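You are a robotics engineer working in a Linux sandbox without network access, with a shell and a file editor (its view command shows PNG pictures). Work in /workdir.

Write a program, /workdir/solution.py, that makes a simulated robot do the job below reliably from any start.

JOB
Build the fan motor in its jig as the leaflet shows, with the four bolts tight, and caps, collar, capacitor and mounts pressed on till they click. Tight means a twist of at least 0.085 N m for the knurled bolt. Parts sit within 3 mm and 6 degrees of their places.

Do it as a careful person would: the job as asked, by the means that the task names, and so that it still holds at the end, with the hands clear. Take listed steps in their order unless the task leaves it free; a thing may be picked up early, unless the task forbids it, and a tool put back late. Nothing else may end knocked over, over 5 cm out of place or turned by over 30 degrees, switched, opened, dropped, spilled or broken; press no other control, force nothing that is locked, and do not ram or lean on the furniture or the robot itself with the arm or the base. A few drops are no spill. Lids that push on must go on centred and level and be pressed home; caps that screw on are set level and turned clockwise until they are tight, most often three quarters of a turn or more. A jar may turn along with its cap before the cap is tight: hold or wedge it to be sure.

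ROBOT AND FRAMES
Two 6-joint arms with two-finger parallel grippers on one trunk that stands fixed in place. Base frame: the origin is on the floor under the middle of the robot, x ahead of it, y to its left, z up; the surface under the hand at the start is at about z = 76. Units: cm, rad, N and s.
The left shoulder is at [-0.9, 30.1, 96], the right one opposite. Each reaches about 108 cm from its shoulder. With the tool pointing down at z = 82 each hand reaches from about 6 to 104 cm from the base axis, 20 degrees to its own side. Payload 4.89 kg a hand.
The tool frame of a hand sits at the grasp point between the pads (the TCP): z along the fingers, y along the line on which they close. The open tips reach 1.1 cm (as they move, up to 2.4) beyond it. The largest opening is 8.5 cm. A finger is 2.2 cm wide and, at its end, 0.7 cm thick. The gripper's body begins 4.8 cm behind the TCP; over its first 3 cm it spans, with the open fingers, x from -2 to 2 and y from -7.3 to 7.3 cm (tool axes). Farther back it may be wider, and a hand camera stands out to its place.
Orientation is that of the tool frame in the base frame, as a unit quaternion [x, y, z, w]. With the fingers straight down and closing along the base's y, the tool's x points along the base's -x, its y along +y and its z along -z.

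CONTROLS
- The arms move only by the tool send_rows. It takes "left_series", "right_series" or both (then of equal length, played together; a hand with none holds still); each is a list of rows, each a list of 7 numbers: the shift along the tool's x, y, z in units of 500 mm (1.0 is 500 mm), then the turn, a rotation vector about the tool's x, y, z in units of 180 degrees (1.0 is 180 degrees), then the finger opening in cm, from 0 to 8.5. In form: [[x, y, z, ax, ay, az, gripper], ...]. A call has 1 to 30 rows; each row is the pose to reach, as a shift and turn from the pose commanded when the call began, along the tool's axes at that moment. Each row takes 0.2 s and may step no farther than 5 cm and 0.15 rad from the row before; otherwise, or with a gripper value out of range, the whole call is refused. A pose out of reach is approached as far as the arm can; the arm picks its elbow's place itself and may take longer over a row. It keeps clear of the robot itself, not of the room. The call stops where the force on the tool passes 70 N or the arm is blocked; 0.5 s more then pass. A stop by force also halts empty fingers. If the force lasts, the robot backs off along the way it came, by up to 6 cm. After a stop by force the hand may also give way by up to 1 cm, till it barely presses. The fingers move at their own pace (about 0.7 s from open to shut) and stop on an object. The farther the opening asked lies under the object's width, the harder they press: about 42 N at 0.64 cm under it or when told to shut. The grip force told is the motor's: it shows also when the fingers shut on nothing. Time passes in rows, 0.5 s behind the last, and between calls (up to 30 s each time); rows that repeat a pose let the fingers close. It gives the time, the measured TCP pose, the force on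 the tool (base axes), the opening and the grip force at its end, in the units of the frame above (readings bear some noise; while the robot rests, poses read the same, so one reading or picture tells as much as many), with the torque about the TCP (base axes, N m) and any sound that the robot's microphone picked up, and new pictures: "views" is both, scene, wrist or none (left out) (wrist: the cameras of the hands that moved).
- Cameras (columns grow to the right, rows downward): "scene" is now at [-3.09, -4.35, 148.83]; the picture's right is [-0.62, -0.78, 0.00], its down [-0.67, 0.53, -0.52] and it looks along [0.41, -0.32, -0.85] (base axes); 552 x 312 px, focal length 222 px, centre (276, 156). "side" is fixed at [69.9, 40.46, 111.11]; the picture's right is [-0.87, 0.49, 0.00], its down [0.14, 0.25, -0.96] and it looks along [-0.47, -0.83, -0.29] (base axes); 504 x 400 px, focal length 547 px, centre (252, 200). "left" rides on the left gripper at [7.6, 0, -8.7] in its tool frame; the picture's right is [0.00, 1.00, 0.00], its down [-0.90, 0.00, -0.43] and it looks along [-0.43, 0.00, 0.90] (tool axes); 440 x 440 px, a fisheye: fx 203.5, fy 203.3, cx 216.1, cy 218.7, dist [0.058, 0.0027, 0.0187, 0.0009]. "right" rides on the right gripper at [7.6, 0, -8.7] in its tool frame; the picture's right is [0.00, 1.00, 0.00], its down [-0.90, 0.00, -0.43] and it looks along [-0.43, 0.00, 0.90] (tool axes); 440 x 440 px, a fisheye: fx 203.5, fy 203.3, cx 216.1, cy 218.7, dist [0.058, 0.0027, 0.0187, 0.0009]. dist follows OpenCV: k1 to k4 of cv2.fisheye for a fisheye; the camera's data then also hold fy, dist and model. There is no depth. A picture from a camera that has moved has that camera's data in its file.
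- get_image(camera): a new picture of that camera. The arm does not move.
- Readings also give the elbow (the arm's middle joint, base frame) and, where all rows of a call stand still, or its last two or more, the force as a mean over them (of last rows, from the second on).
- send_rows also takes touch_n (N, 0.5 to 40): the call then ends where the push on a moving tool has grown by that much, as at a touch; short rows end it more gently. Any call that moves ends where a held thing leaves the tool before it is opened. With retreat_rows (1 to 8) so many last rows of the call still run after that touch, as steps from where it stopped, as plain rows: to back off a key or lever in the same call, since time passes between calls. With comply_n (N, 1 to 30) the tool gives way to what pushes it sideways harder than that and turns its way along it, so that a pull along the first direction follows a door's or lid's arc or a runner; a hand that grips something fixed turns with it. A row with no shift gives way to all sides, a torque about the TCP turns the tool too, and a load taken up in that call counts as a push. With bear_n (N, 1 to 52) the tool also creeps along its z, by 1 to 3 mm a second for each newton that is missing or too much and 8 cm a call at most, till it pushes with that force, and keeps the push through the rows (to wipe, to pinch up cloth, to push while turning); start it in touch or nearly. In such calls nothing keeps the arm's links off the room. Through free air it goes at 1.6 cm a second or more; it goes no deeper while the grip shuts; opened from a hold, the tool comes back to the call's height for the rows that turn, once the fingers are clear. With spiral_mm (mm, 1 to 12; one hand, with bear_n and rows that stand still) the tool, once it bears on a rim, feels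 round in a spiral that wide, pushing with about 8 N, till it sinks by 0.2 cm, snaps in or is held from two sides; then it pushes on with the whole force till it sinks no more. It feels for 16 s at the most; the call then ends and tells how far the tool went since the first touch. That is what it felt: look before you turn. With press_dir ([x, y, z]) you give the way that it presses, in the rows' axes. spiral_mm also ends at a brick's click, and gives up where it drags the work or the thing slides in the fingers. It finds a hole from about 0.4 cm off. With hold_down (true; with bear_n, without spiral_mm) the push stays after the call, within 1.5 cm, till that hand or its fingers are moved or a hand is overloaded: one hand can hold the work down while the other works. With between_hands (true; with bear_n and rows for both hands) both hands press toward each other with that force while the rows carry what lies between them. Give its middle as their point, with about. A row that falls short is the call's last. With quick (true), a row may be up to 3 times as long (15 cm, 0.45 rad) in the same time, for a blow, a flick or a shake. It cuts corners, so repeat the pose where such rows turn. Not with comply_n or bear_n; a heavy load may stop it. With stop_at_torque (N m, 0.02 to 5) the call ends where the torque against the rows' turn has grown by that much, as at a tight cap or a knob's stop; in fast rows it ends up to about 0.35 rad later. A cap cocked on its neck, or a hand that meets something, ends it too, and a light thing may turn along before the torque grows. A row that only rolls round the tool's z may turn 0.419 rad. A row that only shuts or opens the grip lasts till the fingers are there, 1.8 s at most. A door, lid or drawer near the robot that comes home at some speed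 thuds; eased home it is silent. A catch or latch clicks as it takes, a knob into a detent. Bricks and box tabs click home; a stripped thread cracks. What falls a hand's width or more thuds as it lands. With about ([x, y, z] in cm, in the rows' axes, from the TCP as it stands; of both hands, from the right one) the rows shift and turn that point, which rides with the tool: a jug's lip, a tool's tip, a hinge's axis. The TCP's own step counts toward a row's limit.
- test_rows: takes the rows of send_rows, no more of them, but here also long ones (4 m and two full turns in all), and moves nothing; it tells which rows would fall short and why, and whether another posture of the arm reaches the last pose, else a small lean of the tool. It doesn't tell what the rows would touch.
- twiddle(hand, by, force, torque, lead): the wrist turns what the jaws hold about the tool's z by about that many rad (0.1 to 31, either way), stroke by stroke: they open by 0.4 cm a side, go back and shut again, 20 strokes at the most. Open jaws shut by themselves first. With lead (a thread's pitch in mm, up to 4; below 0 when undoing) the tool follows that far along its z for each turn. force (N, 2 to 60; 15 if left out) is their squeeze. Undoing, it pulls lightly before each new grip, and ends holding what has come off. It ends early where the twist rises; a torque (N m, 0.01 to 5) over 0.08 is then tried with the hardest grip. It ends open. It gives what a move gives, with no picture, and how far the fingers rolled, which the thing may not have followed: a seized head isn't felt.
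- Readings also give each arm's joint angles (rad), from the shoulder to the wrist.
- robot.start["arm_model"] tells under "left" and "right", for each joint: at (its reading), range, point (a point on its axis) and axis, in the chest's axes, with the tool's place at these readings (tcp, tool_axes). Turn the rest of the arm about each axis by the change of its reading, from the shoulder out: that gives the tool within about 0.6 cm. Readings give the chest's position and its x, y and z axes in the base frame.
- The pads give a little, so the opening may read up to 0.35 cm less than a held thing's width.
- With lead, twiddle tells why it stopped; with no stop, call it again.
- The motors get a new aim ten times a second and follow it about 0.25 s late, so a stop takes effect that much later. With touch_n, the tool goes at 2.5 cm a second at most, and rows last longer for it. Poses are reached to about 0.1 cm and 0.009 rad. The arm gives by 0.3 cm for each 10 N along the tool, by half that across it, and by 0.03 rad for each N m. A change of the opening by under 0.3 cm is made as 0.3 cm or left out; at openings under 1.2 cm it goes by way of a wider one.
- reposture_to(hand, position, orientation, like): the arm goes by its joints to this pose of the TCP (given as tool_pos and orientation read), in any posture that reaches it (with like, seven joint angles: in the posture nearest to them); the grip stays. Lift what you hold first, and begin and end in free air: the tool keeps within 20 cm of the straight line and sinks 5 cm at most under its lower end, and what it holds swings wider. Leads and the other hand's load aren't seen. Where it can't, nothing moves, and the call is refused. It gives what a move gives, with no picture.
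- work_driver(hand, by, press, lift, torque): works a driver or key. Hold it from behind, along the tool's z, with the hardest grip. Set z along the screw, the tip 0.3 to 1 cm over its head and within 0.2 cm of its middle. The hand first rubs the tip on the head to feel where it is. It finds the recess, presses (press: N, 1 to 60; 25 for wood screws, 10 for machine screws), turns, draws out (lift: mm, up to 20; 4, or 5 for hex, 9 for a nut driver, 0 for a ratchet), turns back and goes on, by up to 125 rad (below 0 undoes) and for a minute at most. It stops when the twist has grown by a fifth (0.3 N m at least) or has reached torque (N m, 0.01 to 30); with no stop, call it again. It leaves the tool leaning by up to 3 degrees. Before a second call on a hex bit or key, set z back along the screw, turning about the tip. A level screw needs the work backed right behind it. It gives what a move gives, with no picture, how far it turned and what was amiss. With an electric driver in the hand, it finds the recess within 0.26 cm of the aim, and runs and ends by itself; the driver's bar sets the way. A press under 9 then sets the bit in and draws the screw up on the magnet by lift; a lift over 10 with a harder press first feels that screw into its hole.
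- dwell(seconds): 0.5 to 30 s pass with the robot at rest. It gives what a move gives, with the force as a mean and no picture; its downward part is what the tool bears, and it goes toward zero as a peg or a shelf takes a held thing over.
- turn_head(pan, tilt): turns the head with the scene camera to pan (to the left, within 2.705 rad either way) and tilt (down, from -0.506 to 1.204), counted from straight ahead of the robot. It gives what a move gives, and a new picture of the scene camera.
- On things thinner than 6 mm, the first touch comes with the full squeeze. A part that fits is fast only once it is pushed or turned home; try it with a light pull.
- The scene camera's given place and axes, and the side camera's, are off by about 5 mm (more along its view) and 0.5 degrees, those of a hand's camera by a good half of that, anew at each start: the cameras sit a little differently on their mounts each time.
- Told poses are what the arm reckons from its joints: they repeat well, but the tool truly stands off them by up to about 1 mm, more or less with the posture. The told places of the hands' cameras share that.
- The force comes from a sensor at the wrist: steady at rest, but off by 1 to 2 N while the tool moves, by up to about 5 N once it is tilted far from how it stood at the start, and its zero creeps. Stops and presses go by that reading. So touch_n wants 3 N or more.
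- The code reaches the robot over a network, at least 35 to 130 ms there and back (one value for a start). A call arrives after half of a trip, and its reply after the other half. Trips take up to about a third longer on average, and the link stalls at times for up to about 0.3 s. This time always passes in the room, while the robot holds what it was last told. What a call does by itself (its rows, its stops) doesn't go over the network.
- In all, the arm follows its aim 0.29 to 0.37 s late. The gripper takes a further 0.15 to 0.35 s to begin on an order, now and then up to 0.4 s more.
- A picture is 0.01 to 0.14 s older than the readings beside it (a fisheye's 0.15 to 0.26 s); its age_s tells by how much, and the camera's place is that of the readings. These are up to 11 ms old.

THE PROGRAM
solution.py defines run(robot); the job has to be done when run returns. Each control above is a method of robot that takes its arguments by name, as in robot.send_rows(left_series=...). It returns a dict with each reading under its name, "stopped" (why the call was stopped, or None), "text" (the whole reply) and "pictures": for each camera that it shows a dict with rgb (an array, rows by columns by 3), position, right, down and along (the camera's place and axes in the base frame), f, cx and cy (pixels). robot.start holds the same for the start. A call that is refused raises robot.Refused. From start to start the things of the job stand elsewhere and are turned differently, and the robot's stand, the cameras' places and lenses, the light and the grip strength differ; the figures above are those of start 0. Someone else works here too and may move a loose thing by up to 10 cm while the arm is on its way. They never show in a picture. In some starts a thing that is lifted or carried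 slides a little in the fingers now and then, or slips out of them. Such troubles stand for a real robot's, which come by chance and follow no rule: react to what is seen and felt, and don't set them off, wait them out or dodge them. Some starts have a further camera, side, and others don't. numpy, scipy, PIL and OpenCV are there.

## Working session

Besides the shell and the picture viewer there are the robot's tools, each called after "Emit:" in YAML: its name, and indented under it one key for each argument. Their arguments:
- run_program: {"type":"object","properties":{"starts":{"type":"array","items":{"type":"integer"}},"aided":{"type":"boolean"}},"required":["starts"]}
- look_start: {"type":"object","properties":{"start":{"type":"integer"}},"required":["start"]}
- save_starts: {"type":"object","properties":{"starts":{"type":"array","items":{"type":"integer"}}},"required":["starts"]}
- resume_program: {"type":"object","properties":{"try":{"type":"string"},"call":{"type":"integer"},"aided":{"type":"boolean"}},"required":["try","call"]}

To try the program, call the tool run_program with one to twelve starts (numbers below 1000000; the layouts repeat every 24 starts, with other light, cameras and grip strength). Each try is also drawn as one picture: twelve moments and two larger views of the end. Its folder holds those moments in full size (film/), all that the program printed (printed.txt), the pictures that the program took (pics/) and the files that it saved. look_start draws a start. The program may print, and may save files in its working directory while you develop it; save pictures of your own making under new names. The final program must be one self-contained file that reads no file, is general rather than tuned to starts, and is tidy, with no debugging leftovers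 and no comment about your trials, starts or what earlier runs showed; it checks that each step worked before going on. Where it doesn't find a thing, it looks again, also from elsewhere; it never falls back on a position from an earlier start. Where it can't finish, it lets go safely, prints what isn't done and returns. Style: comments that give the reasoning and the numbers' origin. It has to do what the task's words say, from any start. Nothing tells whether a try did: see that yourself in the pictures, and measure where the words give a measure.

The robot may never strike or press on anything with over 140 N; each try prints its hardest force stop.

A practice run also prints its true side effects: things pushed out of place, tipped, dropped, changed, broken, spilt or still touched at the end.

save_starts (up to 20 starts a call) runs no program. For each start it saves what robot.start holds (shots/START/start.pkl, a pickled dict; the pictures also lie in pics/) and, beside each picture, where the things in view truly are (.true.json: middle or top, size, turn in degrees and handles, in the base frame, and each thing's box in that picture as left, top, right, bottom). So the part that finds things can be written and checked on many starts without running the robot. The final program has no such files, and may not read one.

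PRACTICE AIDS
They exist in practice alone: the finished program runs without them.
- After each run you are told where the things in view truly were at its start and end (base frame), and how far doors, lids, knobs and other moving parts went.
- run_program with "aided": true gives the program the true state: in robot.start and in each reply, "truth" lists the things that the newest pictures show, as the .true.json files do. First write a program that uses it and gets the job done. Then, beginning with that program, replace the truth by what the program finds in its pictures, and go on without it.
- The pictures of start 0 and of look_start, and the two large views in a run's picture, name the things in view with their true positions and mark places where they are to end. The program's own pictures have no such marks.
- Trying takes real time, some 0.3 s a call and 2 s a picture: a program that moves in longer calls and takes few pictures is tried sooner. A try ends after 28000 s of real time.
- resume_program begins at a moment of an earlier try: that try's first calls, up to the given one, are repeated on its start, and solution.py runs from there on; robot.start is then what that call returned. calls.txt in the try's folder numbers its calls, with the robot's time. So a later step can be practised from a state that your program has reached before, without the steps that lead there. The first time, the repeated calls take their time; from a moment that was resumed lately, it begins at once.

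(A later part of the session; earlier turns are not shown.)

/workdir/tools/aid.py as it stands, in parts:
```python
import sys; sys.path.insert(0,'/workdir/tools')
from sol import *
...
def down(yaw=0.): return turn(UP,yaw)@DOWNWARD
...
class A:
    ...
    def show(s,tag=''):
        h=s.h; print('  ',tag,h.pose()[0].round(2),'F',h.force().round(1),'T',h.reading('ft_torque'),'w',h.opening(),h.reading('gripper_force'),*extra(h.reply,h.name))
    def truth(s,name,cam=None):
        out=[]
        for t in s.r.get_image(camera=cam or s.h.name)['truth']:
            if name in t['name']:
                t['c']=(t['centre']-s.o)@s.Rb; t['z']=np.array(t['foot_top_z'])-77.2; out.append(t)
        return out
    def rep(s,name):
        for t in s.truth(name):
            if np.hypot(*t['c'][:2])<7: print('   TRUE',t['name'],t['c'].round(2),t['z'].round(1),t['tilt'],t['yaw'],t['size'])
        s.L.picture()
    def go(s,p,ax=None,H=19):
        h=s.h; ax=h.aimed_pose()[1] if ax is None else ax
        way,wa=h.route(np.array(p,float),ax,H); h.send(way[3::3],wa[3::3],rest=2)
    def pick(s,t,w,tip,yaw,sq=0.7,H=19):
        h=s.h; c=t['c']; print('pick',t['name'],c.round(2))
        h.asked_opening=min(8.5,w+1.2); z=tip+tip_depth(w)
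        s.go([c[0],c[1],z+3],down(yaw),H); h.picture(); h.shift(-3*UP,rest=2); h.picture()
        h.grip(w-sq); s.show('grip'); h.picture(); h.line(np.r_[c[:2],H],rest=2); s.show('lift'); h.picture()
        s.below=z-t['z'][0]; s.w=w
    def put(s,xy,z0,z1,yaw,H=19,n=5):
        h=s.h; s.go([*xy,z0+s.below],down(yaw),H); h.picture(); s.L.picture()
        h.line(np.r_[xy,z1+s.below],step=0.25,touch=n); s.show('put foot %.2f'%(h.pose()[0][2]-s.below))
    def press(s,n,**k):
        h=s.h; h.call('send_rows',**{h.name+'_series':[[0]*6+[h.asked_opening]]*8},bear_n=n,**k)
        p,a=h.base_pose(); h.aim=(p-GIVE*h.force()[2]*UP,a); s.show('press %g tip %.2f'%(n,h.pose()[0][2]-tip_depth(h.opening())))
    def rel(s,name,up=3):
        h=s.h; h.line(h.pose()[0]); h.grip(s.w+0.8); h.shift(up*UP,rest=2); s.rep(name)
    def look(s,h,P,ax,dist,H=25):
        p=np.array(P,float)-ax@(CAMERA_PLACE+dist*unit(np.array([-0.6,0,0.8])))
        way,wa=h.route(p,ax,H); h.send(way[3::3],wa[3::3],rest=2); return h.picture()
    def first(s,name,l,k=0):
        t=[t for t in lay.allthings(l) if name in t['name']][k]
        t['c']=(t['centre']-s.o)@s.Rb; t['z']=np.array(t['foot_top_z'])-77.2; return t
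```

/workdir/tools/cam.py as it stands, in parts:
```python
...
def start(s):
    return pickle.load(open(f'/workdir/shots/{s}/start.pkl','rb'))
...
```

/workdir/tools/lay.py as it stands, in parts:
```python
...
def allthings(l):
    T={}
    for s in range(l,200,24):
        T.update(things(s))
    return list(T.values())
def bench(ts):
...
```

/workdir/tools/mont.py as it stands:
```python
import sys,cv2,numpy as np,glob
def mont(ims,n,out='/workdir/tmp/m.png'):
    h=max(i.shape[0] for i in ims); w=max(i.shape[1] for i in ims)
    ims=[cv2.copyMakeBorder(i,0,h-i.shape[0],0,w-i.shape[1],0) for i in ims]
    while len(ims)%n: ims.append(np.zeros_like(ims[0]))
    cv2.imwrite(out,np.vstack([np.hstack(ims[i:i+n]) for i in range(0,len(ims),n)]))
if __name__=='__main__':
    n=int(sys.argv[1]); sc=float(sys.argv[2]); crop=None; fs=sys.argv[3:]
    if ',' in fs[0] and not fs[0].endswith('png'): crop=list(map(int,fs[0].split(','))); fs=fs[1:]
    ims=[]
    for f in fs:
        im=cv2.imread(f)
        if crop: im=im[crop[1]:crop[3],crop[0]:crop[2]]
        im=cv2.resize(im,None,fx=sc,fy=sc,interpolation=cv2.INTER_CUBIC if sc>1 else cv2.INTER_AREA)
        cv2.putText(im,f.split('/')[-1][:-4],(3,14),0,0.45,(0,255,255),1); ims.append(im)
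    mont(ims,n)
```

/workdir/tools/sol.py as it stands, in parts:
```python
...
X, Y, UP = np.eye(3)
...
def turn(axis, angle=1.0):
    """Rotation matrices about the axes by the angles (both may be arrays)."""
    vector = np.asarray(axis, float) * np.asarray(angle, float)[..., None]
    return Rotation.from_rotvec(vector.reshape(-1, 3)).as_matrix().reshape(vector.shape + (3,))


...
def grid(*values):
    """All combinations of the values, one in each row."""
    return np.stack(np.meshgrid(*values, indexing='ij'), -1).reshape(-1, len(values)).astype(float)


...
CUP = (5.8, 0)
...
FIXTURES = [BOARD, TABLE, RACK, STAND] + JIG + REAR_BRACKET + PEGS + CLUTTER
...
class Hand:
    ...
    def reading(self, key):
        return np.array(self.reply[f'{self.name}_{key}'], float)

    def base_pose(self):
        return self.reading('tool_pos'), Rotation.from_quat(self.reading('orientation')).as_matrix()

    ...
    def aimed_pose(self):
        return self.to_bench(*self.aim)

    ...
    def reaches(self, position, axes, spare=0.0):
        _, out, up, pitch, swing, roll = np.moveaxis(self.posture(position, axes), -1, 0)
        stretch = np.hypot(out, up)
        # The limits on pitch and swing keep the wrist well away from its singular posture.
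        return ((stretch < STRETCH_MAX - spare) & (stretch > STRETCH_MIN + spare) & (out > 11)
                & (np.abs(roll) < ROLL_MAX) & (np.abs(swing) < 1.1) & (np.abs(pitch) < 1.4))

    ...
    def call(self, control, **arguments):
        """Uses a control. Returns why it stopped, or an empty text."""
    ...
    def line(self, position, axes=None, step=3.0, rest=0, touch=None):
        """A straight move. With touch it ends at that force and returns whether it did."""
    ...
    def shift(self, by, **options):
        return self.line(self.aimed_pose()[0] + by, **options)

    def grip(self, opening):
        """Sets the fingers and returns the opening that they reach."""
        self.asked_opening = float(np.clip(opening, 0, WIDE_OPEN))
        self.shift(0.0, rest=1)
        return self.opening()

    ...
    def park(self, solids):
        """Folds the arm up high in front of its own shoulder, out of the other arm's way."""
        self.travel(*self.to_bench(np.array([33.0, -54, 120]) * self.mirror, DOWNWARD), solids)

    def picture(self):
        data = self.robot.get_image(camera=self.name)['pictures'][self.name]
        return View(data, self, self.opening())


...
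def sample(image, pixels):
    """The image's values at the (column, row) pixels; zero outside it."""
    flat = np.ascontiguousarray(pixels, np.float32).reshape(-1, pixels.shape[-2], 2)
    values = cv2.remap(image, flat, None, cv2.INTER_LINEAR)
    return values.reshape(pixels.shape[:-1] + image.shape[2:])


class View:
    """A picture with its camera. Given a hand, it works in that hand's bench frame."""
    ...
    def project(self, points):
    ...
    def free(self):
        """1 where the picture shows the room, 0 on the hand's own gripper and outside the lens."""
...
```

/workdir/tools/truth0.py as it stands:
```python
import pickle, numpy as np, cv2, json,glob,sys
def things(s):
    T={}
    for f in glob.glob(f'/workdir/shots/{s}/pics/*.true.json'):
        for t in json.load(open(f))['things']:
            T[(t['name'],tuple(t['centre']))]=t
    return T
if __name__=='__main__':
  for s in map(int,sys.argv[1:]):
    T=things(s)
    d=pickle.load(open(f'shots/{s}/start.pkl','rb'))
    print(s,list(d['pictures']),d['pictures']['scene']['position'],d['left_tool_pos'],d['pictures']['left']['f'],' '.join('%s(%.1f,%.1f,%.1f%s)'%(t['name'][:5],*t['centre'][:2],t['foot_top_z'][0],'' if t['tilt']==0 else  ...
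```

Emit:
resume_program:
  try: "015_start7"
  call: 168
  aided: true

```text
start 7: the program ran to its end; ended at 449 s after 65 calls; force stops 0; side effects: none; picture: runs/017_start7/film.png
truly, at the start (base frame, cm): sleeve bearing middle [53.4, 2.9, 77.9], turned 81.0 degrees; felt ring middle [54.1, -3.2, 78.3], turned -45.0 degrees; stator middle [60.1, 5.7, 78.9], turned -45.0 degrees; rotor middle [56.2, 14.1, 83.5], turned 32.0 degrees; nylon spacer middle [62.0, -18.1, 77.7], turned 26.0 degrees; fibre washer middle [56.6, -10.6, 78.1], turned -45.0 degrees; front bracket middle [84.3, -13.5, 78.7], turned -25.0 degrees; sleeve bearing middle [43.6, 0.7, 77.9], turned 130.0 degrees; felt ring middle [49.9, 1.1, 78.3], turned -45.0 degrees; black bearing cap middle [52.0, -8.0, 77.7], turned 55.0 degrees; knurled bolt middle [81.2, -29.8, 80.3], turned -45.0 degrees; knurled bolt middle [84.3, -26.7, 80.3], turned -45.0 degrees; knurled bolt middle [87.5, -23.5, 80.3], turned -45.0 degrees; knurled bolt middle [90.7, -20.3, 80.3], turned -45.0 degrees; brass bearing cap middle [67.4, -17.3, 77.7], turned -42.0 degrees; shaft collar middle [61.0, -10.1, 77.6], turned 120.0 degrees
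truly, at the end (base frame, cm): stator middle [68.9, -6.0, 82.4], turned -135.0 degrees; rotor middle [69.0, -6.0, 83.9], turned 31.0 degrees; nylon spacer middle [69.0, -6.0, 84.2], turned 26.0 degrees; front bracket middle [68.9, -6.0, 84.4], turned -45.0 degrees; sleeve bearing middle [69.0, -6.0, 87.1], turned 37.0 degrees; felt ring middle [49.9, 1.1, 78.3], turned -45.0 degrees; black bearing cap middle [69.0, -6.0, 80.3], turned 55.0 degrees; knurled bolt middle [69.0, -9.5, 83.9], turned 90.0 degrees; knurled bolt middle [84.3, -26.7, 80.3], turned -45.0 degrees; knurled bolt middle [87.5, -23.5, 80.3], turned -45.0 degrees; knurled bolt middle [90.7, -20.3, 80.3], turned -45.0 degrees; brass bearing cap middle [67.4, -17.3, 77.7], turned -42.0 degrees; shaft collar middle [61.0, -10.1, 77.6], turned 120.0 degrees; round capacitor middle [64.5, -13.1, 78.4], turned -63.0 degrees; rubber mount middle [59.1, -24.6, 76.8], turned 135.0 degrees; rubber mount middle [62.3, -2.9, 77.8], turned 47.0 degrees
0.6 -0.2 -0.5] T [ 0.07 -0.04  0.  ] w 1.47 36.9
   put foot 12.51 [ 0.08 -0.02 15.66] F [-0.2 -0.2  0.3] T [0.04 0.01 0.01] w 1.47 37.1
   press 6 tip 13.19 [ 0.08 -0.02 15.64] F [-0.6 -0.3  5.2] T [0.07 0.02 0.01] w 1.47 36.6
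   TRUE sleeve bearing [ 0.02 -0.02 13.3 ] [12.6 14. ] 1 40.0 [1.5, 1.5, 1.4]
    [ 0.12 -0.02 16.97] F [-0.5 -0.3 -0.6] T [ 0.11 -0.06  0.  ] w 0.99 0.0
    [1.300e-01 1.000e-02 1.642e+01] F [-0.8 -0.2  0.7] T [ 0.08 -0.04  0.02] w 0.99 0.0
    [ 0.1   0.03 15.85] F [-0.3 -0.3  2. ] T [ 0.02 -0.02  0.02] w 0.99 0.1
   press 25 tip 13.29 [ 0.11 -0.03 15.74] F [-1.2 -0.6 20.9] T [0.   0.07 0.01] w 1.02 2.1
   TRUE sleeve bearing [ 0.02 -0.02 12.7 ] [11.9 13.5] 5 40.0 [1.5, 1.5, 1.4]
   press 30 tip 12.70 [ 1.100e-01 -1.000e-02  1.515e+01] F [-1.  -0.3 26.8] T [0.07 0.05 0.  ] w 0.96 12.8
   TRUE sleeve bearing [ 0.02 -0.02 12.1 ] [11.3 12.8] 4 40.0 [1.5, 1.5, 1.4]
   press 40 tip 10.63 [ 0.11 -0.11 13.08] F [ 0.3 -0.2 28.7] T [ 0.01 -0.05  0.  ] w 1.25 0.0
   TRUE sleeve bearing [ 0.02 -0.02  9.9 ] [ 9.2 10.7] 2 37.0 [1.5, 1.5, 1.4]
pick knurled bolt [ -8.18 -25.48   3.1 ]
   grip [ -8.16 -25.5    7.68] F [-0.2 -0.5  0. ] T [0.09 0.01 0.02] w 1.34 36.4
   lift [ -8.16 -25.5   22.11] F [-0.5 -0.3 -0.4] T [ 0.07 -0.02 -0.01] w 1.34 36.9
   put foot 4.37 [-2.39 -2.42 11.62] F [-0.3 -0.4  0.7] T [0.04 0.02 0.03] w 1.34 37.3
   TRUE knurled bolt [-2.38 -2.43  7.1 ] [ 4.  10.1] 0 -91.0 [1.4, 1.4, 6.1]
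    [-2.48 -2.46 11.65] F [-0.3 -0.9 -0.4] T [ 0.12 -0.01  0.02] w 2.21 0.0
   tw [-2.44 -2.4  11.65] F [-0.1 -0.4 -0.5] T [0.02 0.02 0.02] w 1.98 0.1 fingers rolled: 1.501 strokes: 2
299.1 2.321
   TRUE knurled bolt [-2.45 -2.35  7.  ] [ 4.  10.1] 0 -178.0 [1.4, 1.4, 6.1]
   tw [-2.4  -2.41 11.66] F [-0.1 -0.4 -0.6] T [0.01 0.01 0.  ] w 1.98 0.0 fingers rolled: 3.002 strokes: 3
322.9 2.187
   TRUE knurled bolt [-2.38 -2.43  7.  ] [ 4.  10.1] 0 10.0 [1.4, 1.4, 6.1]
   tw [-2.39 -2.4  11.59] F [-0.5 -0.3 -0.8] T [ 0.03 -0.02  0.  ] w 1.98 0.1 fingers rolled: 6.004 strokes: 3
350.4 1.906
   TRUE knurled bolt [-2.45 -2.5   6.9 ] [ 3.9 10. ] 0 26.0 [1.4, 1.4, 6.1]
   tw [-2.36 -2.4  11.53] F [-0.  -0.6 -0.4] T [0.05 0.06 0.  ] w 1.98 0.0 fingers rolled: 12.008 strokes: 5
400.1 1.34
   TRUE knurled bolt [-2.45 -2.5   6.8 ] [3.8 9.9] 0 59.0 [1.4, 1.4, 6.1]
   tw [-2.37 -2.41 11.43] F [-0.1 -1.1 -0.7] T [0.15 0.08 0.01] w 2.11 0.0 fingers rolled: 12.008 strokes: 5
449.2 0.777
   TRUE knurled bolt [-2.45 -2.5   6.7 ] [3.6 9.7] 0 90.0 [1.4, 1.4, 6.1]
```

```bash
cd /workdir && tail -1 runs/017_start7/calls.txt; cat > solution.py <<'EOF'
import sys; sys.path.insert(0,'/workdir/tools')
from aid import *
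def run(robot):
    x=A(robot,7); h=x.h; g=lambda n,k=0:x.first(n,7,k); x.w=1.4
    for by in (20,3):
        h.call('twiddle',hand='right',by=by,lead=0.7,force=20,torque=0.1); h.aim=h.base_pose(); x.show('tw'); print(h.reply['time'],h.reading('joint angles')[-1]); x.rep('bolt')
    h.asked_opening=2.1; h.shift(7*UP)
    x.go([0,0,14],down(-np.pi/2),19); h.grip(0.9); h.shift(-3*UP,touch=3,step=.2); x.show()
    for n in (15,20,25,30,40,45): x.press(n,comply_n=1); x.rep('sleeve')
    h.grip(2.4); h.shift(7*UP)
EOF
```

```text
233 449.3 s get_image
```

Emit:
resume_program:
  try: "017_start7"
  call: 233
  aided: true

```text
start 7: the program ran to its end; ended at 512 s after 30 calls; force stops 0; side effects: none; picture: runs/018_start7/film.png
truly, at the start (base frame, cm): sleeve bearing middle [53.4, 2.9, 77.9], turned 81.0 degrees; felt ring middle [54.1, -3.2, 78.3], turned -45.0 degrees; stator middle [60.1, 5.7, 78.9], turned -45.0 degrees; rotor middle [56.2, 14.1, 83.5], turned 32.0 degrees; nylon spacer middle [62.0, -18.1, 77.7], turned 26.0 degrees; fibre washer middle [56.6, -10.6, 78.1], turned -45.0 degrees; front bracket middle [84.3, -13.5, 78.7], turned -25.0 degrees; sleeve bearing middle [43.6, 0.7, 77.9], turned 130.0 degrees; felt ring middle [49.9, 1.1, 78.3], turned -45.0 degrees; black bearing cap middle [52.0, -8.0, 77.7], turned 55.0 degrees; knurled bolt middle [81.2, -29.8, 80.3], turned -45.0 degrees; knurled bolt middle [84.3, -26.7, 80.3], turned -45.0 degrees; knurled bolt middle [87.5, -23.5, 80.3], turned -45.0 degrees; knurled bolt middle [90.7, -20.3, 80.3], turned -45.0 degrees; brass bearing cap middle [67.4, -17.3, 77.7], turned -42.0 degrees; shaft collar middle [61.0, -10.1, 77.6], turned 120.0 degrees
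truly, at the end (base frame, cm): stator middle [68.9, -6.0, 82.4], turned -135.0 degrees; rotor middle [68.9, -6.0, 83.9], turned 31.0 degrees; front bracket middle [68.9, -6.1, 84.4], turned -45.0 degrees; sleeve bearing middle [68.9, -6.1, 86.1], turned 37.0 degrees; felt ring middle [49.9, 1.1, 78.3], turned -45.0 degrees; black bearing cap middle [68.9, -6.0, 80.3], turned 55.0 degrees; knurled bolt middle [68.9, -9.5, 83.8], turned -113.0 degrees; knurled bolt middle [84.3, -26.7, 80.3], turned -45.0 degrees; knurled bolt middle [87.5, -23.5, 80.3], turned -45.0 degrees; knurled bolt middle [90.7, -20.3, 80.3], turned -45.0 degrees; brass bearing cap middle [67.4, -17.3, 77.7], turned -42.0 degrees; shaft collar middle [61.0, -10.1, 77.6], turned 120.0 degrees; round capacitor middle [64.5, -13.1, 78.4], turned -63.0 degrees; rubber mount middle [59.1, -24.6, 76.8], turned 135.0 degrees; rubber mount middle [62.3, -2.9, 77.8], turned 47.0 degrees; rear bracket middle [70.3, -4.6, 80.3], turned -45.0 degrees
   tw [-2.43 -2.38 11.41] F [-0.4 -0.8 -0.6] T [0.1  0.05 0.01] w 1.98 0.1 fingers rolled: 3.229 strokes: 4 stopped: the twist at the wrist rose to the torque asked for
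473.9 -0.093
   TRUE knurled bolt [-2.52 -2.43  6.6 ] [3.6 9.7] 0 -113.0 [1.4, 1.4, 6.1]
   tw [-2.43 -2.38 11.41] F [-0.5 -0.8 -0.3] T [0.18 0.02 0.  ] w 1.98 0.0 fingers rolled: 0.0 strokes: 2 stopped: the twist at the wrist rose to the torque asked for
485.9 -0.089
   TRUE knurled bolt [-2.52 -2.43  6.6 ] [3.6 9.7] 0 -113.0 [1.4, 1.4, 6.1]
    [3.000e-02 1.000e-02 1.307e+01] F [-0.  -0.7  0.2] T [0.08 0.09 0.01] w 0.8 0.0
   press 15 tip 10.57 [ 0.03  0.02 13.02] F [-0.6 -0.3 13.5] T [0.05 0.08 0.01] w 0.8 0.4
   TRUE sleeve bearing [-0.05  0.05  9.9 ] [ 9.2 10.6] 1 37.0 [1.5, 1.5, 1.4]
   press 20 tip 9.98 [ 0.05  0.02 12.43] F [-1.  -0.7 16.3] T [0.08 0.07 0.02] w 0.83 0.6
   TRUE sleeve bearing [-0.05  0.05  9.3 ] [ 8.6 10. ] 1 37.0 [1.5, 1.5, 1.4]
   press 25 tip 9.55 [-0.02  0.04 12.  ] F [-1.3 -0.2 22.4] T [ 0.04 -0.03  0.01] w 0.83 1.5
   TRUE sleeve bearing [-0.05  0.05  8.9 ] [8.2 9.6] 0 37.0 [1.5, 1.5, 1.4]
   press 30 tip 9.54 [-0.03  0.03 11.99] F [-0.3 -0.2 29.6] T [0.03 0.   0.  ] w 0.83 2.0
   TRUE sleeve bearing [-0.05  0.05  8.9 ] [8.2 9.6] 0 37.0 [1.5, 1.5, 1.4]
   press 40 tip 9.53 [-0.02  0.02 11.98] F [-0.8 -0.  38.7] T [ 0.09  0.07 -0.01] w 0.9 2.7
   TRUE sleeve bearing [-0.05  0.05  8.9 ] [8.2 9.6] 0 37.0 [1.5, 1.5, 1.4]
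   press 45 tip 9.53 [-0.04  0.04 11.98] F [-0.3 -0.5 44.4] T [0.08 0.07 0.03] w 0.93 2.9
   TRUE sleeve bearing [-0.05  0.05  8.9 ] [8.2 9.6] 0 37.0 [1.5, 1.5, 1.4]
```

```bash
cd /workdir && tail -1 runs/018_start7/calls.txt; cat > solution.py <<'EOF'
import sys; sys.path.insert(0,'/workdir/tools')
from aid import *
def run(robot):
    x=A(robot,7); h=x.h; g=lambda n,k=0:x.first(n,7,k); x.w=1.4
    def up(d):
        z=h.aimed_pose()[0]+d*UP
        try: h.line(z)
        except Trouble as e: print(e); h.line(z)
    def tips(name,op,fs):
        h.grip(op); h.shift(-4*UP,touch=3,step=.2); x.show()
        for n in fs: x.press(n,comply_n=1)
        up(7); x.rep(name)
    x.pick(g('felt',1),2.5,0.85,0,sq=.5,H=18); x.put((0,0),13.5,8.5,0,H=18); x.rel('felt',7)
    x.pick(g('brass'),3.3,0.25,-1.3,sq=2,H=18); x.put((0,0),13.5,8,0,H=18); x.press(10); x.rel('brass',2); tips('brass',1.5,(15,20,25,30,40))
    x.pick(g('collar'),2.2,0.2,1.3,sq=2,H=18); x.put((0,0),13.5,9,0,H=18); x.press(8); x.rel('collar',2); tips('collar',1.2,(10,15,20,25,30,40))
    x.L.park(FIXTURES)
    c=(np.array([64.5,-13.1,78.4])-x.o)@x.Rb
    x.pick(dict(name='cap',c=c,z=[0,2.4]),2.4,0.3,np.radians(-18+180),sq=2,H=19); x.put((-6,-14),1,-1,np.pi/2,H=19); x.rel('capac')
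    print([(t['c'],t['yaw']) for t in x.truth('capac')])
    # black end now towards -y; lean over it
    ax=turn(X,0.785)@down(-np.pi/2); P=np.array([-6,-14.8,1.2]); p=P-1.3*ax[:,2]
    x.go(p-4*ax[:,2],ax,14); h.picture(); h.line(p,rest=2); h.grip(1); x.show(); h.shift(6*UP); h.picture()
    Q=turn(UP,-np.pi/2*3)@turn(X,-np.pi/2); ax=Q@ax; p=np.array([-8,-14,3.0])-1.3*ax[:,2]
    print(h.reaches(p,ax)); x.go(p+UP,ax,10); h.shift(-2*UP,touch=4,step=.2); x.show(); h.grip(3.4); h.shift(-5*ax[:,2],rest=2)
    t=x.truth('capac'); print(t); t=t[0]
    x.pick(t,2.4,2.6,0,sq=2,H=14); x.put(CUP,4,1,0,H=20); x.press(8); x.rel('capac',3); tips('capac',0.0,(10,15,20,25,30,40))
    c=(np.array([62.3,-2.9,77.8])-x.o)@x.Rb
    x.look(h,c,down(np.pi/2),16,H=20); print(x.truth('mount'))
EOF
```

```text
263 512.0 s send_rows
```

Emit:
resume_program:
  try: "018_start7"
  call: 263
  aided: true

```text
start 7: the program crashed; ended at 716 s after 137 calls; force stops 1, the hardest at 70 N; side effects: none; picture: runs/019_start7/film.png
truly, at the start (base frame, cm): sleeve bearing middle [53.4, 2.9, 77.9], turned 81.0 degrees; felt ring middle [54.1, -3.2, 78.3], turned -45.0 degrees; stator middle [60.1, 5.7, 78.9], turned -45.0 degrees; rotor middle [56.2, 14.1, 83.5], turned 32.0 degrees; nylon spacer middle [62.0, -18.1, 77.7], turned 26.0 degrees; fibre washer middle [56.6, -10.6, 78.1], turned -45.0 degrees; front bracket middle [84.3, -13.5, 78.7], turned -25.0 degrees; sleeve bearing middle [43.6, 0.7, 77.9], turned 130.0 degrees; felt ring middle [49.9, 1.1, 78.3], turned -45.0 degrees; black bearing cap middle [52.0, -8.0, 77.7], turned 55.0 degrees; knurled bolt middle [81.2, -29.8, 80.3], turned -45.0 degrees; knurled bolt middle [84.3, -26.7, 80.3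], turned -45.0 degrees; knurled bolt middle [87.5, -23.5, 80.3], turned -45.0 degrees; knurled bolt middle [90.7, -20.3, 80.3], turned -45.0 degrees; brass bearing cap middle [67.4, -17.3, 77.7], turned -42.0 degrees; shaft collar middle [61.0, -10.1, 77.6], turned 120.0 degrees
truly, at the end (base frame, cm): stator middle [69.0, -6.0, 82.4], turned -135.0 degrees; rotor middle [69.1, -6.0, 83.9], turned 31.0 degrees; front bracket middle [69.0, -6.0, 84.4], turned -45.0 degrees; felt ring middle [69.0, -6.0, 86.3], turned -45.0 degrees; knurled bolt middle [69.0, -9.4, 83.8], turned -113.0 degrees; knurled bolt middle [84.4, -26.6, 80.3], turned -45.0 degrees; knurled bolt middle [87.5, -23.5, 80.3], turned -45.0 degrees; knurled bolt middle [90.7, -20.3, 80.3], turned -45.0 degrees; brass bearing cap middle [69.0, -6.0, 86.5], turned 32.0 degrees; shaft collar middle [69.1, -6.0, 87.5], turned 47.0 degrees; round capacitor middle [73.1, -1.9, 81.4], turned -124.0 degrees; rubber mount middle [59.1, -24.6, 76.8], turned 135.0 degrees; rubber mount middle [62.3, -2.9, 77.8], turned 47.0 degrees; rear bracket middle [70.4, -4.6, 80.3], turned -45.0 degrees; motor board middle [65.8, -9.2, 78.9], turned -45.0 degrees; left table drawer middle [58.3, 3.9, 65.8], slid to 0.0 (shut 0.0, open 34.0)
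truly, parts that move: left table drawer slides from 0 (shut) to 340 (open) mm: 0 at the start, 0 to 0 on the way, 0 at the end
99   2.46] F [-0.6 -0.6 -0.2] T [ 0.1  -0.01  0.01] w 2.3 36.6
[(array([ -5.98977093, -14.23384015,   1.2       ]), -135.0)]
    [ -6.03 -15.82   2.49] F [-1.2 -1.6  8.9] T [-0.47 -0.27 -0.3 ] w 2.37 37.0
True
    [ -8.92 -13.99   3.82] F [-2.3 -0.9 -0.6] T [ 0.28 -0.21  0.08] w 2.37 36.9
[{'name': 'round capacitor', 'centre': [73.4, -21.3, 79.4], 'size': [2.4, 2.4, 4.4], 'yaw': -124.0, 'tilt': 0, 'foot_top_z': [77.2, 81.6], 'c': array([ -7.6868272 , -13.95099744,   2.2       ]), 'z': array([0. , 4.4])}]
pick round capacitor [ -7.69 -13.95   2.2 ]
   grip [ -7.69 -13.97   5.  ] F [-0.5 -0.7  0.1] T [0.16 0.01 0.  ] w 2.37 36.6
   lift [ -7.72 -13.95  14.04] F [-0.8 -0.4 -0.6] T [ 0.16 -0.01 -0.01] w 2.37 37.0
   put foot 2.56 [5.81 0.03 7.57] F [-0.4 -0.2 -3.3] T [ 0.09 -0.06  0.02] w 2.37 36.7
   press 8 tip 5.02 [5.83 0.01 7.43] F [-3.3  0.7  6.7] T [0.09 0.08 0.03] w 2.37 36.9
   TRUE round capacitor [ 5.82 -0.02  4.6 ] [2.4 6.8] 0 -124.0 [2.4, 2.4, 4.4]
    [5.83 0.01 9.21] F [-0.1 -0.4  0.2] T [0.07 0.01 0.02] w 0.0 26.6
   press 10 tip 6.55 [ 5.83 -0.04  8.97] F [-1.4  0.2  8.3] T [ 0.13 -0.01  0.01] w 0.0 27.2
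   press 15 tip 6.38 [5.82 0.01 8.8 ] F [-0.7  0.2 13.5] T [ 0.1  -0.02  0.01] w 0.0 27.6 heard: snap
   press 20 tip 6.38 [5.82 0.01 8.8 ] F [-1.4 -0.4 19.5] T [0.05 0.04 0.02] w 0.0 26.7
   press 25 tip 6.38 [5.81 0.01 8.8 ] F [-0.1  0.4 24.4] T [0.08 0.08 0.01] w 0.0 27.0
   press 30 tip 6.37 [5.83 0.02 8.79] F [-0.6 -0.3 29.3] T [ 0.13 -0.03  0.02] w 0.0 27.1
   press 40 tip 6.37 [5.82 0.02 8.79] F [-0.8 -0.2 38.8] T [0.08 0.05 0.03] w 0.0 26.8
   TRUE round capacitor [ 5.82 -0.02  4.2 ] [2.  6.4] 0 -124.0 [2.4, 2.4, 4.4]
Traceback (most recent call last):
  File "solution.py", line 28, in run
    x.look(h,c,down(np.pi/2),16,H=20); print(x.truth('mount'))
    ~~~~~~^^^^^^^^^^^^^^^^^^^^^^^^^^^
  File "/workdir/tools/aid.py", line 46, in look
    way,wa=h.route(p,ax,H); h.send(way[3::3],wa[3::3],rest=2); return h.picture()
                            ~~~~~~^^^^^^^^^^^^^^^^^^^^^^^^^^^
  File "/workdir/tools/sol.py", line 339, in send
    raise Trouble(stop)
sol.Trouble: stopped in row 20 (right hand): the force on the tool passed its limit at 70 N (the readings are from after the stop); the commanded pose is now the measured one
```

```bash
cd /workdir && head -42 runs/019_start7/printed.txt | cut -c1-170; tail -3 runs/019_start7/calls.txt; python3 tools/mont.py 6 1.25 100,120,340,340 $(ls runs/019_start7/pics/*right.png | grep -v 000_ | tail -48 | awk 'NR%1==0' | head -42)
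```

```text
pick felt ring [-8.46 18.51  1.1 ]
   grip [-8.34 18.47  3.32] F [-1.  -0.6 -0.3] T [ 0.16 -0.03  0.03] w 2.24 6.6
   lift [-8.47 18.54 17.93] F [-0.8 -0.5 -0.6] T [ 0.13  0.04 -0.02] w 2.24 6.0
   put foot 9.45 [ 0.06  0.03 11.91] F [-0.4 -0.7 -0.8] T [0.13 0.03 0.  ] w 2.24 6.4
   TRUE felt ring [-0.05  0.05  9.1 ] [8.8 9.4] 0 -44.0 [2.5, 2.5, 0.6]
pick brass bearing cap [-9.1  -6.88  0.5 ]
   grip [-9.17 -6.92  2.63] F [-0.4 -0.5  0. ] T [0.09 0.04 0.01] w 3.23 36.4
   lift [-9.12 -6.84 17.99] F [-0.6 -0.2 -0.6] T [ 0.06 -0.03 -0.01] w 3.23 36.7
   put foot 9.27 [ 4.000e-02 -1.000e-02  1.186e+01] F [-0.1 -0.8 -0.8] T [ 0.09  0.08 -0.01] w 3.23 37.3
   press 10 tip 9.18 [7.000e-02 1.000e-02 1.153e+01] F [-2.6 -0.1  8.8] T [0.12 0.08 0.01] w 3.23 36.6
   TRUE brass bearing cap [ 0.02 -0.02  9.5 ] [ 8.9 10. ] 0 32.0 [3.3, 3.3, 1.0]
    [3.000e-02 1.000e-02 1.242e+01] F [-0.5 -0.2  0.3] T [0.08 0.01 0.02] w 1.44 0.0
   press 15 tip 9.93 [3.000e-02 1.000e-02 1.238e+01] F [-1.4  0.2 13.4] T [0.03 0.06 0.02] w 1.44 0.1
   press 20 tip 9.92 [-0.    0.   12.37] F [-1.   0.2 19.2] T [0.14 0.05 0.01] w 1.44 0.2
   press 25 tip 9.82 [-1.000e-02 -2.000e-02  1.227e+01] F [-0.9  0.3 24.1] T [0.12 0.07 0.01] w 1.47 0.9 heard: snap
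   press 30 tip 9.82 [-1.000e-02 -4.000e-02  1.227e+01] F [-1.1 -0.4 29.5] T [0.11 0.01 0.01] w 1.47 1.0
   press 40 tip 9.81 [-0.02 -0.05 12.26] F [-1.  -0.7 38.6] T [0.1  0.02 0.  ] w 1.54 2.5
   TRUE brass bearing cap [ 0.02 -0.02  9.3 ] [8.8 9.9] 0 32.0 [3.3, 3.3, 1.0]
pick shaft collar [-8.54  2.74  0.4 ]
   grip [-8.86  2.75  2.62] F [-8.2 -0.8 10. ] T [ 0.79 -0.7  -0.07] w 1.98 37.1
   lift [-8.61  2.72 17.74] F [-0.5 -0.3 -0.6] T [ 0.05  0.   -0.02] w 1.98 36.7
   put foot 9.96 [-0.000e+00  1.000e-02  1.258e+01] F [-0.2 -0.6  1. ] T [0.09 0.01 0.01] w 2.21 36.4
   press 8 tip 10.12 [ 0.04  0.   12.54] F [-1.9  0.1  7.6] T [0.1  0.01 0.01] w 2.21 36.7
   TRUE shaft collar [ 0.09 -0.09 10.4 ] [10.  10.9] 0 47.0 [2.2, 2.2, 0.9]
    [ 0.06 -0.03 13.34] F [ 0.1 -0.5  0.1] T [0.05 0.07 0.02] w 1.15 0.1
   press 10 tip 10.86 [ 1.000e-02 -3.000e-02  1.331e+01] F [-0.2 -0.4  9.3] T [0.09 0.03 0.02] w 1.15 0.1
   press 15 tip 10.79 [-1.000e-02 -2.000e-02  1.324e+01] F [-0.9 -0.  14.1] T [0.19 0.07 0.02] w 1.15 0.1 heard: snap
   press 20 tip 10.79 [-1.000e-02  0.000e+00  1.324e+01] F [-0.9 -0.5 19.3] T [0.1  0.08 0.02] w 1.15 0.1
   press 25 tip 10.79 [-0.03 -0.03 13.24] F [-0.7 -0.5 24.1] T [ 0.06 -0.1   0.01] w 1.15 0.0
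   press 30 tip 10.78 [-0.03 -0.03 13.23] F [-0.7 -0.4 29.4] T [ 0.12 -0.03  0.02] w 1.15 0.3
   press 40 tip 10.78 [-0.04 -0.04 13.23] F [-1.  -0.3 38.8] T [ 0.14 -0.02  0.01] w 1.15 0.3
   TRUE shaft collar [ 0.09 -0.09 10.3 ] [ 9.9 10.8] 0 47.0 [2.2, 2.2, 0.9]
pick cap [-8.18 -1.86  1.2 ]
   grip [-8.36 -1.82  2.47] F [-0.3 -0.4 -0.3] T [ 0.07 -0.04  0.02] w 2.3 36.5
   lift [-8.2  -1.91 18.91] F [-0.8 -0.5 -0.6] T [ 0.12 -0.02 -0.01] w 2.3 36.7
   put foot -0.25 [ -5.98 -13.99   2.46] F [-0.6 -0.6 -0.2] T [ 0.1  -0.01  0.01] w 2.3 36.6
[(array([ -5.98977093, -14.23384015,   1.2       ]), -135.0)]
    [ -6.03 -15.82   2.49] F [-1.2 -1.6  8.9] T [-0.47 -0.27 -0.3 ] w 2.37 37.0
True
    [ -8.92 -13.99   3.82] F [-2.3 -0.9 -0.6] T [ 0.28 -0.21  0.08] w 2.37 36.9
[{'name': 'round capacitor', 'centre': [73.4, -21.3, 79.4], 'size': [2.4, 2.4, 4.4], 'yaw': -124.0, 'tilt': 0, 'foot_top_z': [77.2, 81.6], 'c': array([ -7.6868272 , -13.9
pick round capacitor [ -7.69 -13.95   2.2 ]
398 711.6 s get_image
399 711.7 s get_image
400 716.2 s send_rows
```

View /workdir/tmp/m.png

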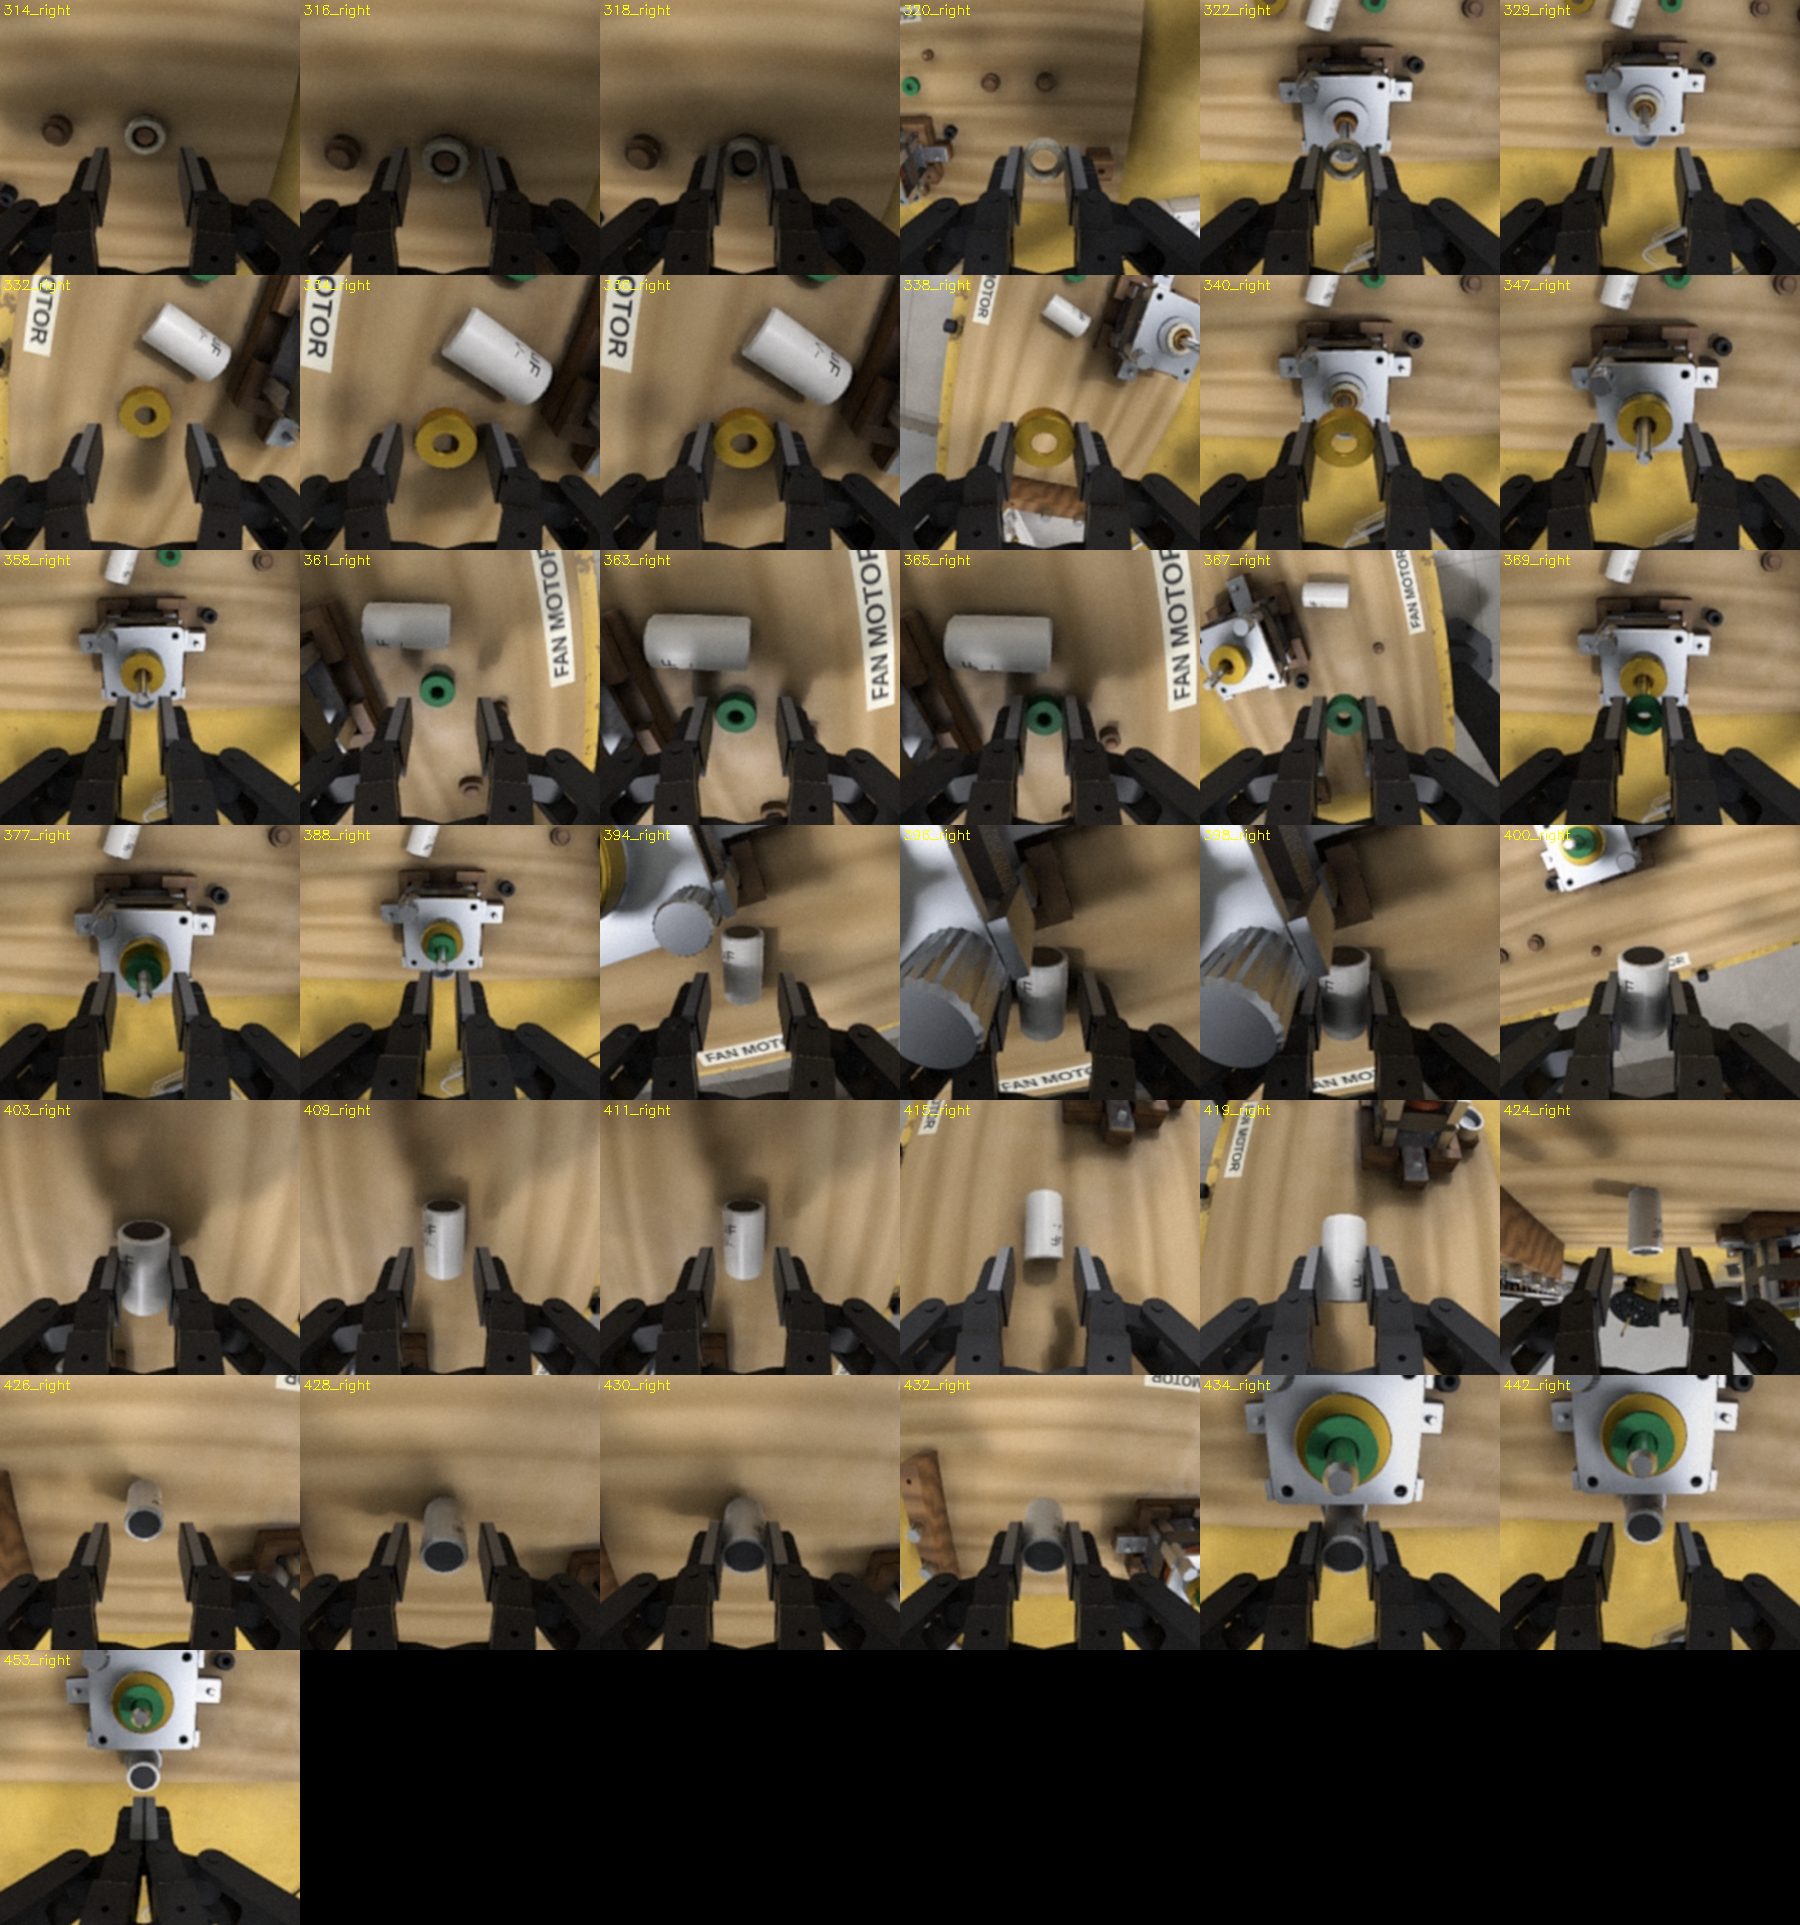

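```bash
cd /workdir && cat > tmp/t1.py <<'EOF'
import sys; sys.path.insert(0,'/workdir/tools')
from sol import *
import lay,cam
np.set_printoptions(precision=2,suppress=True,linewidth=200)
rows=[]
for s in list(range(23))+[24,25,30,33,45,69]:
    o,yaw=lay.bench(lay.allthings(s%24)); R=turn(UP,yaw)
    for n,d in cam.start(s)['pictures'].items():
        v=View(d); out=[]
        for g in (grid(np.arange(-17,8),np.arange(-22,28),(0,)),grid(np.arange(11,21),np.arange(-22,28),(-1.2,)),grid(np.arange(-45,-27),np.arange(-22,28),(-1.2,))):
            px=v.project(g@R.T+o); ok=sample(v.free(),px)>.99; c=sample(v.colour,px)[ok]
            out+=list(np.median(np.c_[c.mean(1),c[:,0]-c[:,1],c[:,1]-c[:,2]],0)) if ok.sum()>50 else [np.nan]*3
        rows.append(out+[n in('left','right')])
rows=np.array(rows)
for k in (0,1):
    print(np.nanpercentile(rows[rows[:,-1]==k],[0,5,50,95,100],axis=0))
EOF
python3 tmp/t1.py
```

```text
[[ 4.64  0.07  0.2   4.62 -0.02  0.03  3.82 -0.09 -0.07  0.  ]
 [ 4.66  0.09  0.23  4.78  0.09  0.5   4.2  -0.04 -0.04  0.  ]
 [ 4.84  0.15  0.3   4.97  0.15  0.61  4.78  0.03  0.08  0.  ]
 [ 5.02  0.2   0.35  5.09  0.2   0.69  5.15  0.09  0.18  0.  ]
 [ 5.07  0.22  0.37  5.19  0.22  0.7   5.24  0.12  0.24  0.  ]]
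[[ 4.46  0.08  0.21  4.63  0.01  0.54  4.01 -0.06 -0.03  1.  ]
 [ 4.73  0.09  0.24  4.82  0.1   0.55  4.5  -0.03 -0.01  1.  ]
 [ 4.92  0.15  0.31  5.03  0.15  0.63  4.98  0.03  0.06  1.  ]
 [ 5.13  0.2   0.34  5.23  0.2   0.69  5.28  0.07  0.11  1.  ]
 [ 5.22  0.23  0.35  5.38  0.24  0.7   5.38  0.11  0.12  1.  ]]
```

```bash
cd /workdir; for r in 013 014 015 017 018 019; do d=runs/${r}_start7; echo $r $(stat -c %y $d/solution.py | cut -c12-19) $(stat -c %y $(ls -tr $d/pics/*.png | head -1)| cut -c12-19) $(stat -c %y $(ls -t $d/pics/*.png | head -1)| cut -c12-19) $(stat -c %y $d/film.png| cut -c12-19); done; du -sh runs; df -h /workdir | tail -1; ls runs/019_start7/pics | head -4; cat runs/019_start7/pics/314_right.json
```

```text
013 06:27:27 00:00:00 00:00:00 00:00:00
014 06:30:57 00:00:00 00:00:00 00:00:00
015 06:37:43 00:00:00 00:00:00 00:00:00
017 06:53:30 00:00:00 00:00:00 00:00:00
018 07:09:16 00:00:00 00:00:00 00:00:00
019 07:28:06 00:00:00 00:00:00 00:00:00
184M	runs
/dev/vda        252G  1.7G   80G   3% /
314_right.json
314_right.png
316_right.json
316_right.png
{"position": [44.58, -4.28, 91.91], "right": [-0.7045, 0.7097, -0.0018], "down": [0.6396, 0.636, 0.4318], "along": [0.3076, 0.303, -0.9019], "f": 203.5, "cx": 216.1, "cy": 218.7, "fy": 203.3, "dist": [0.058, 0.0027, 0.0187, 0.0009], "model": "fisheye", "age_s": 0.222}
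```

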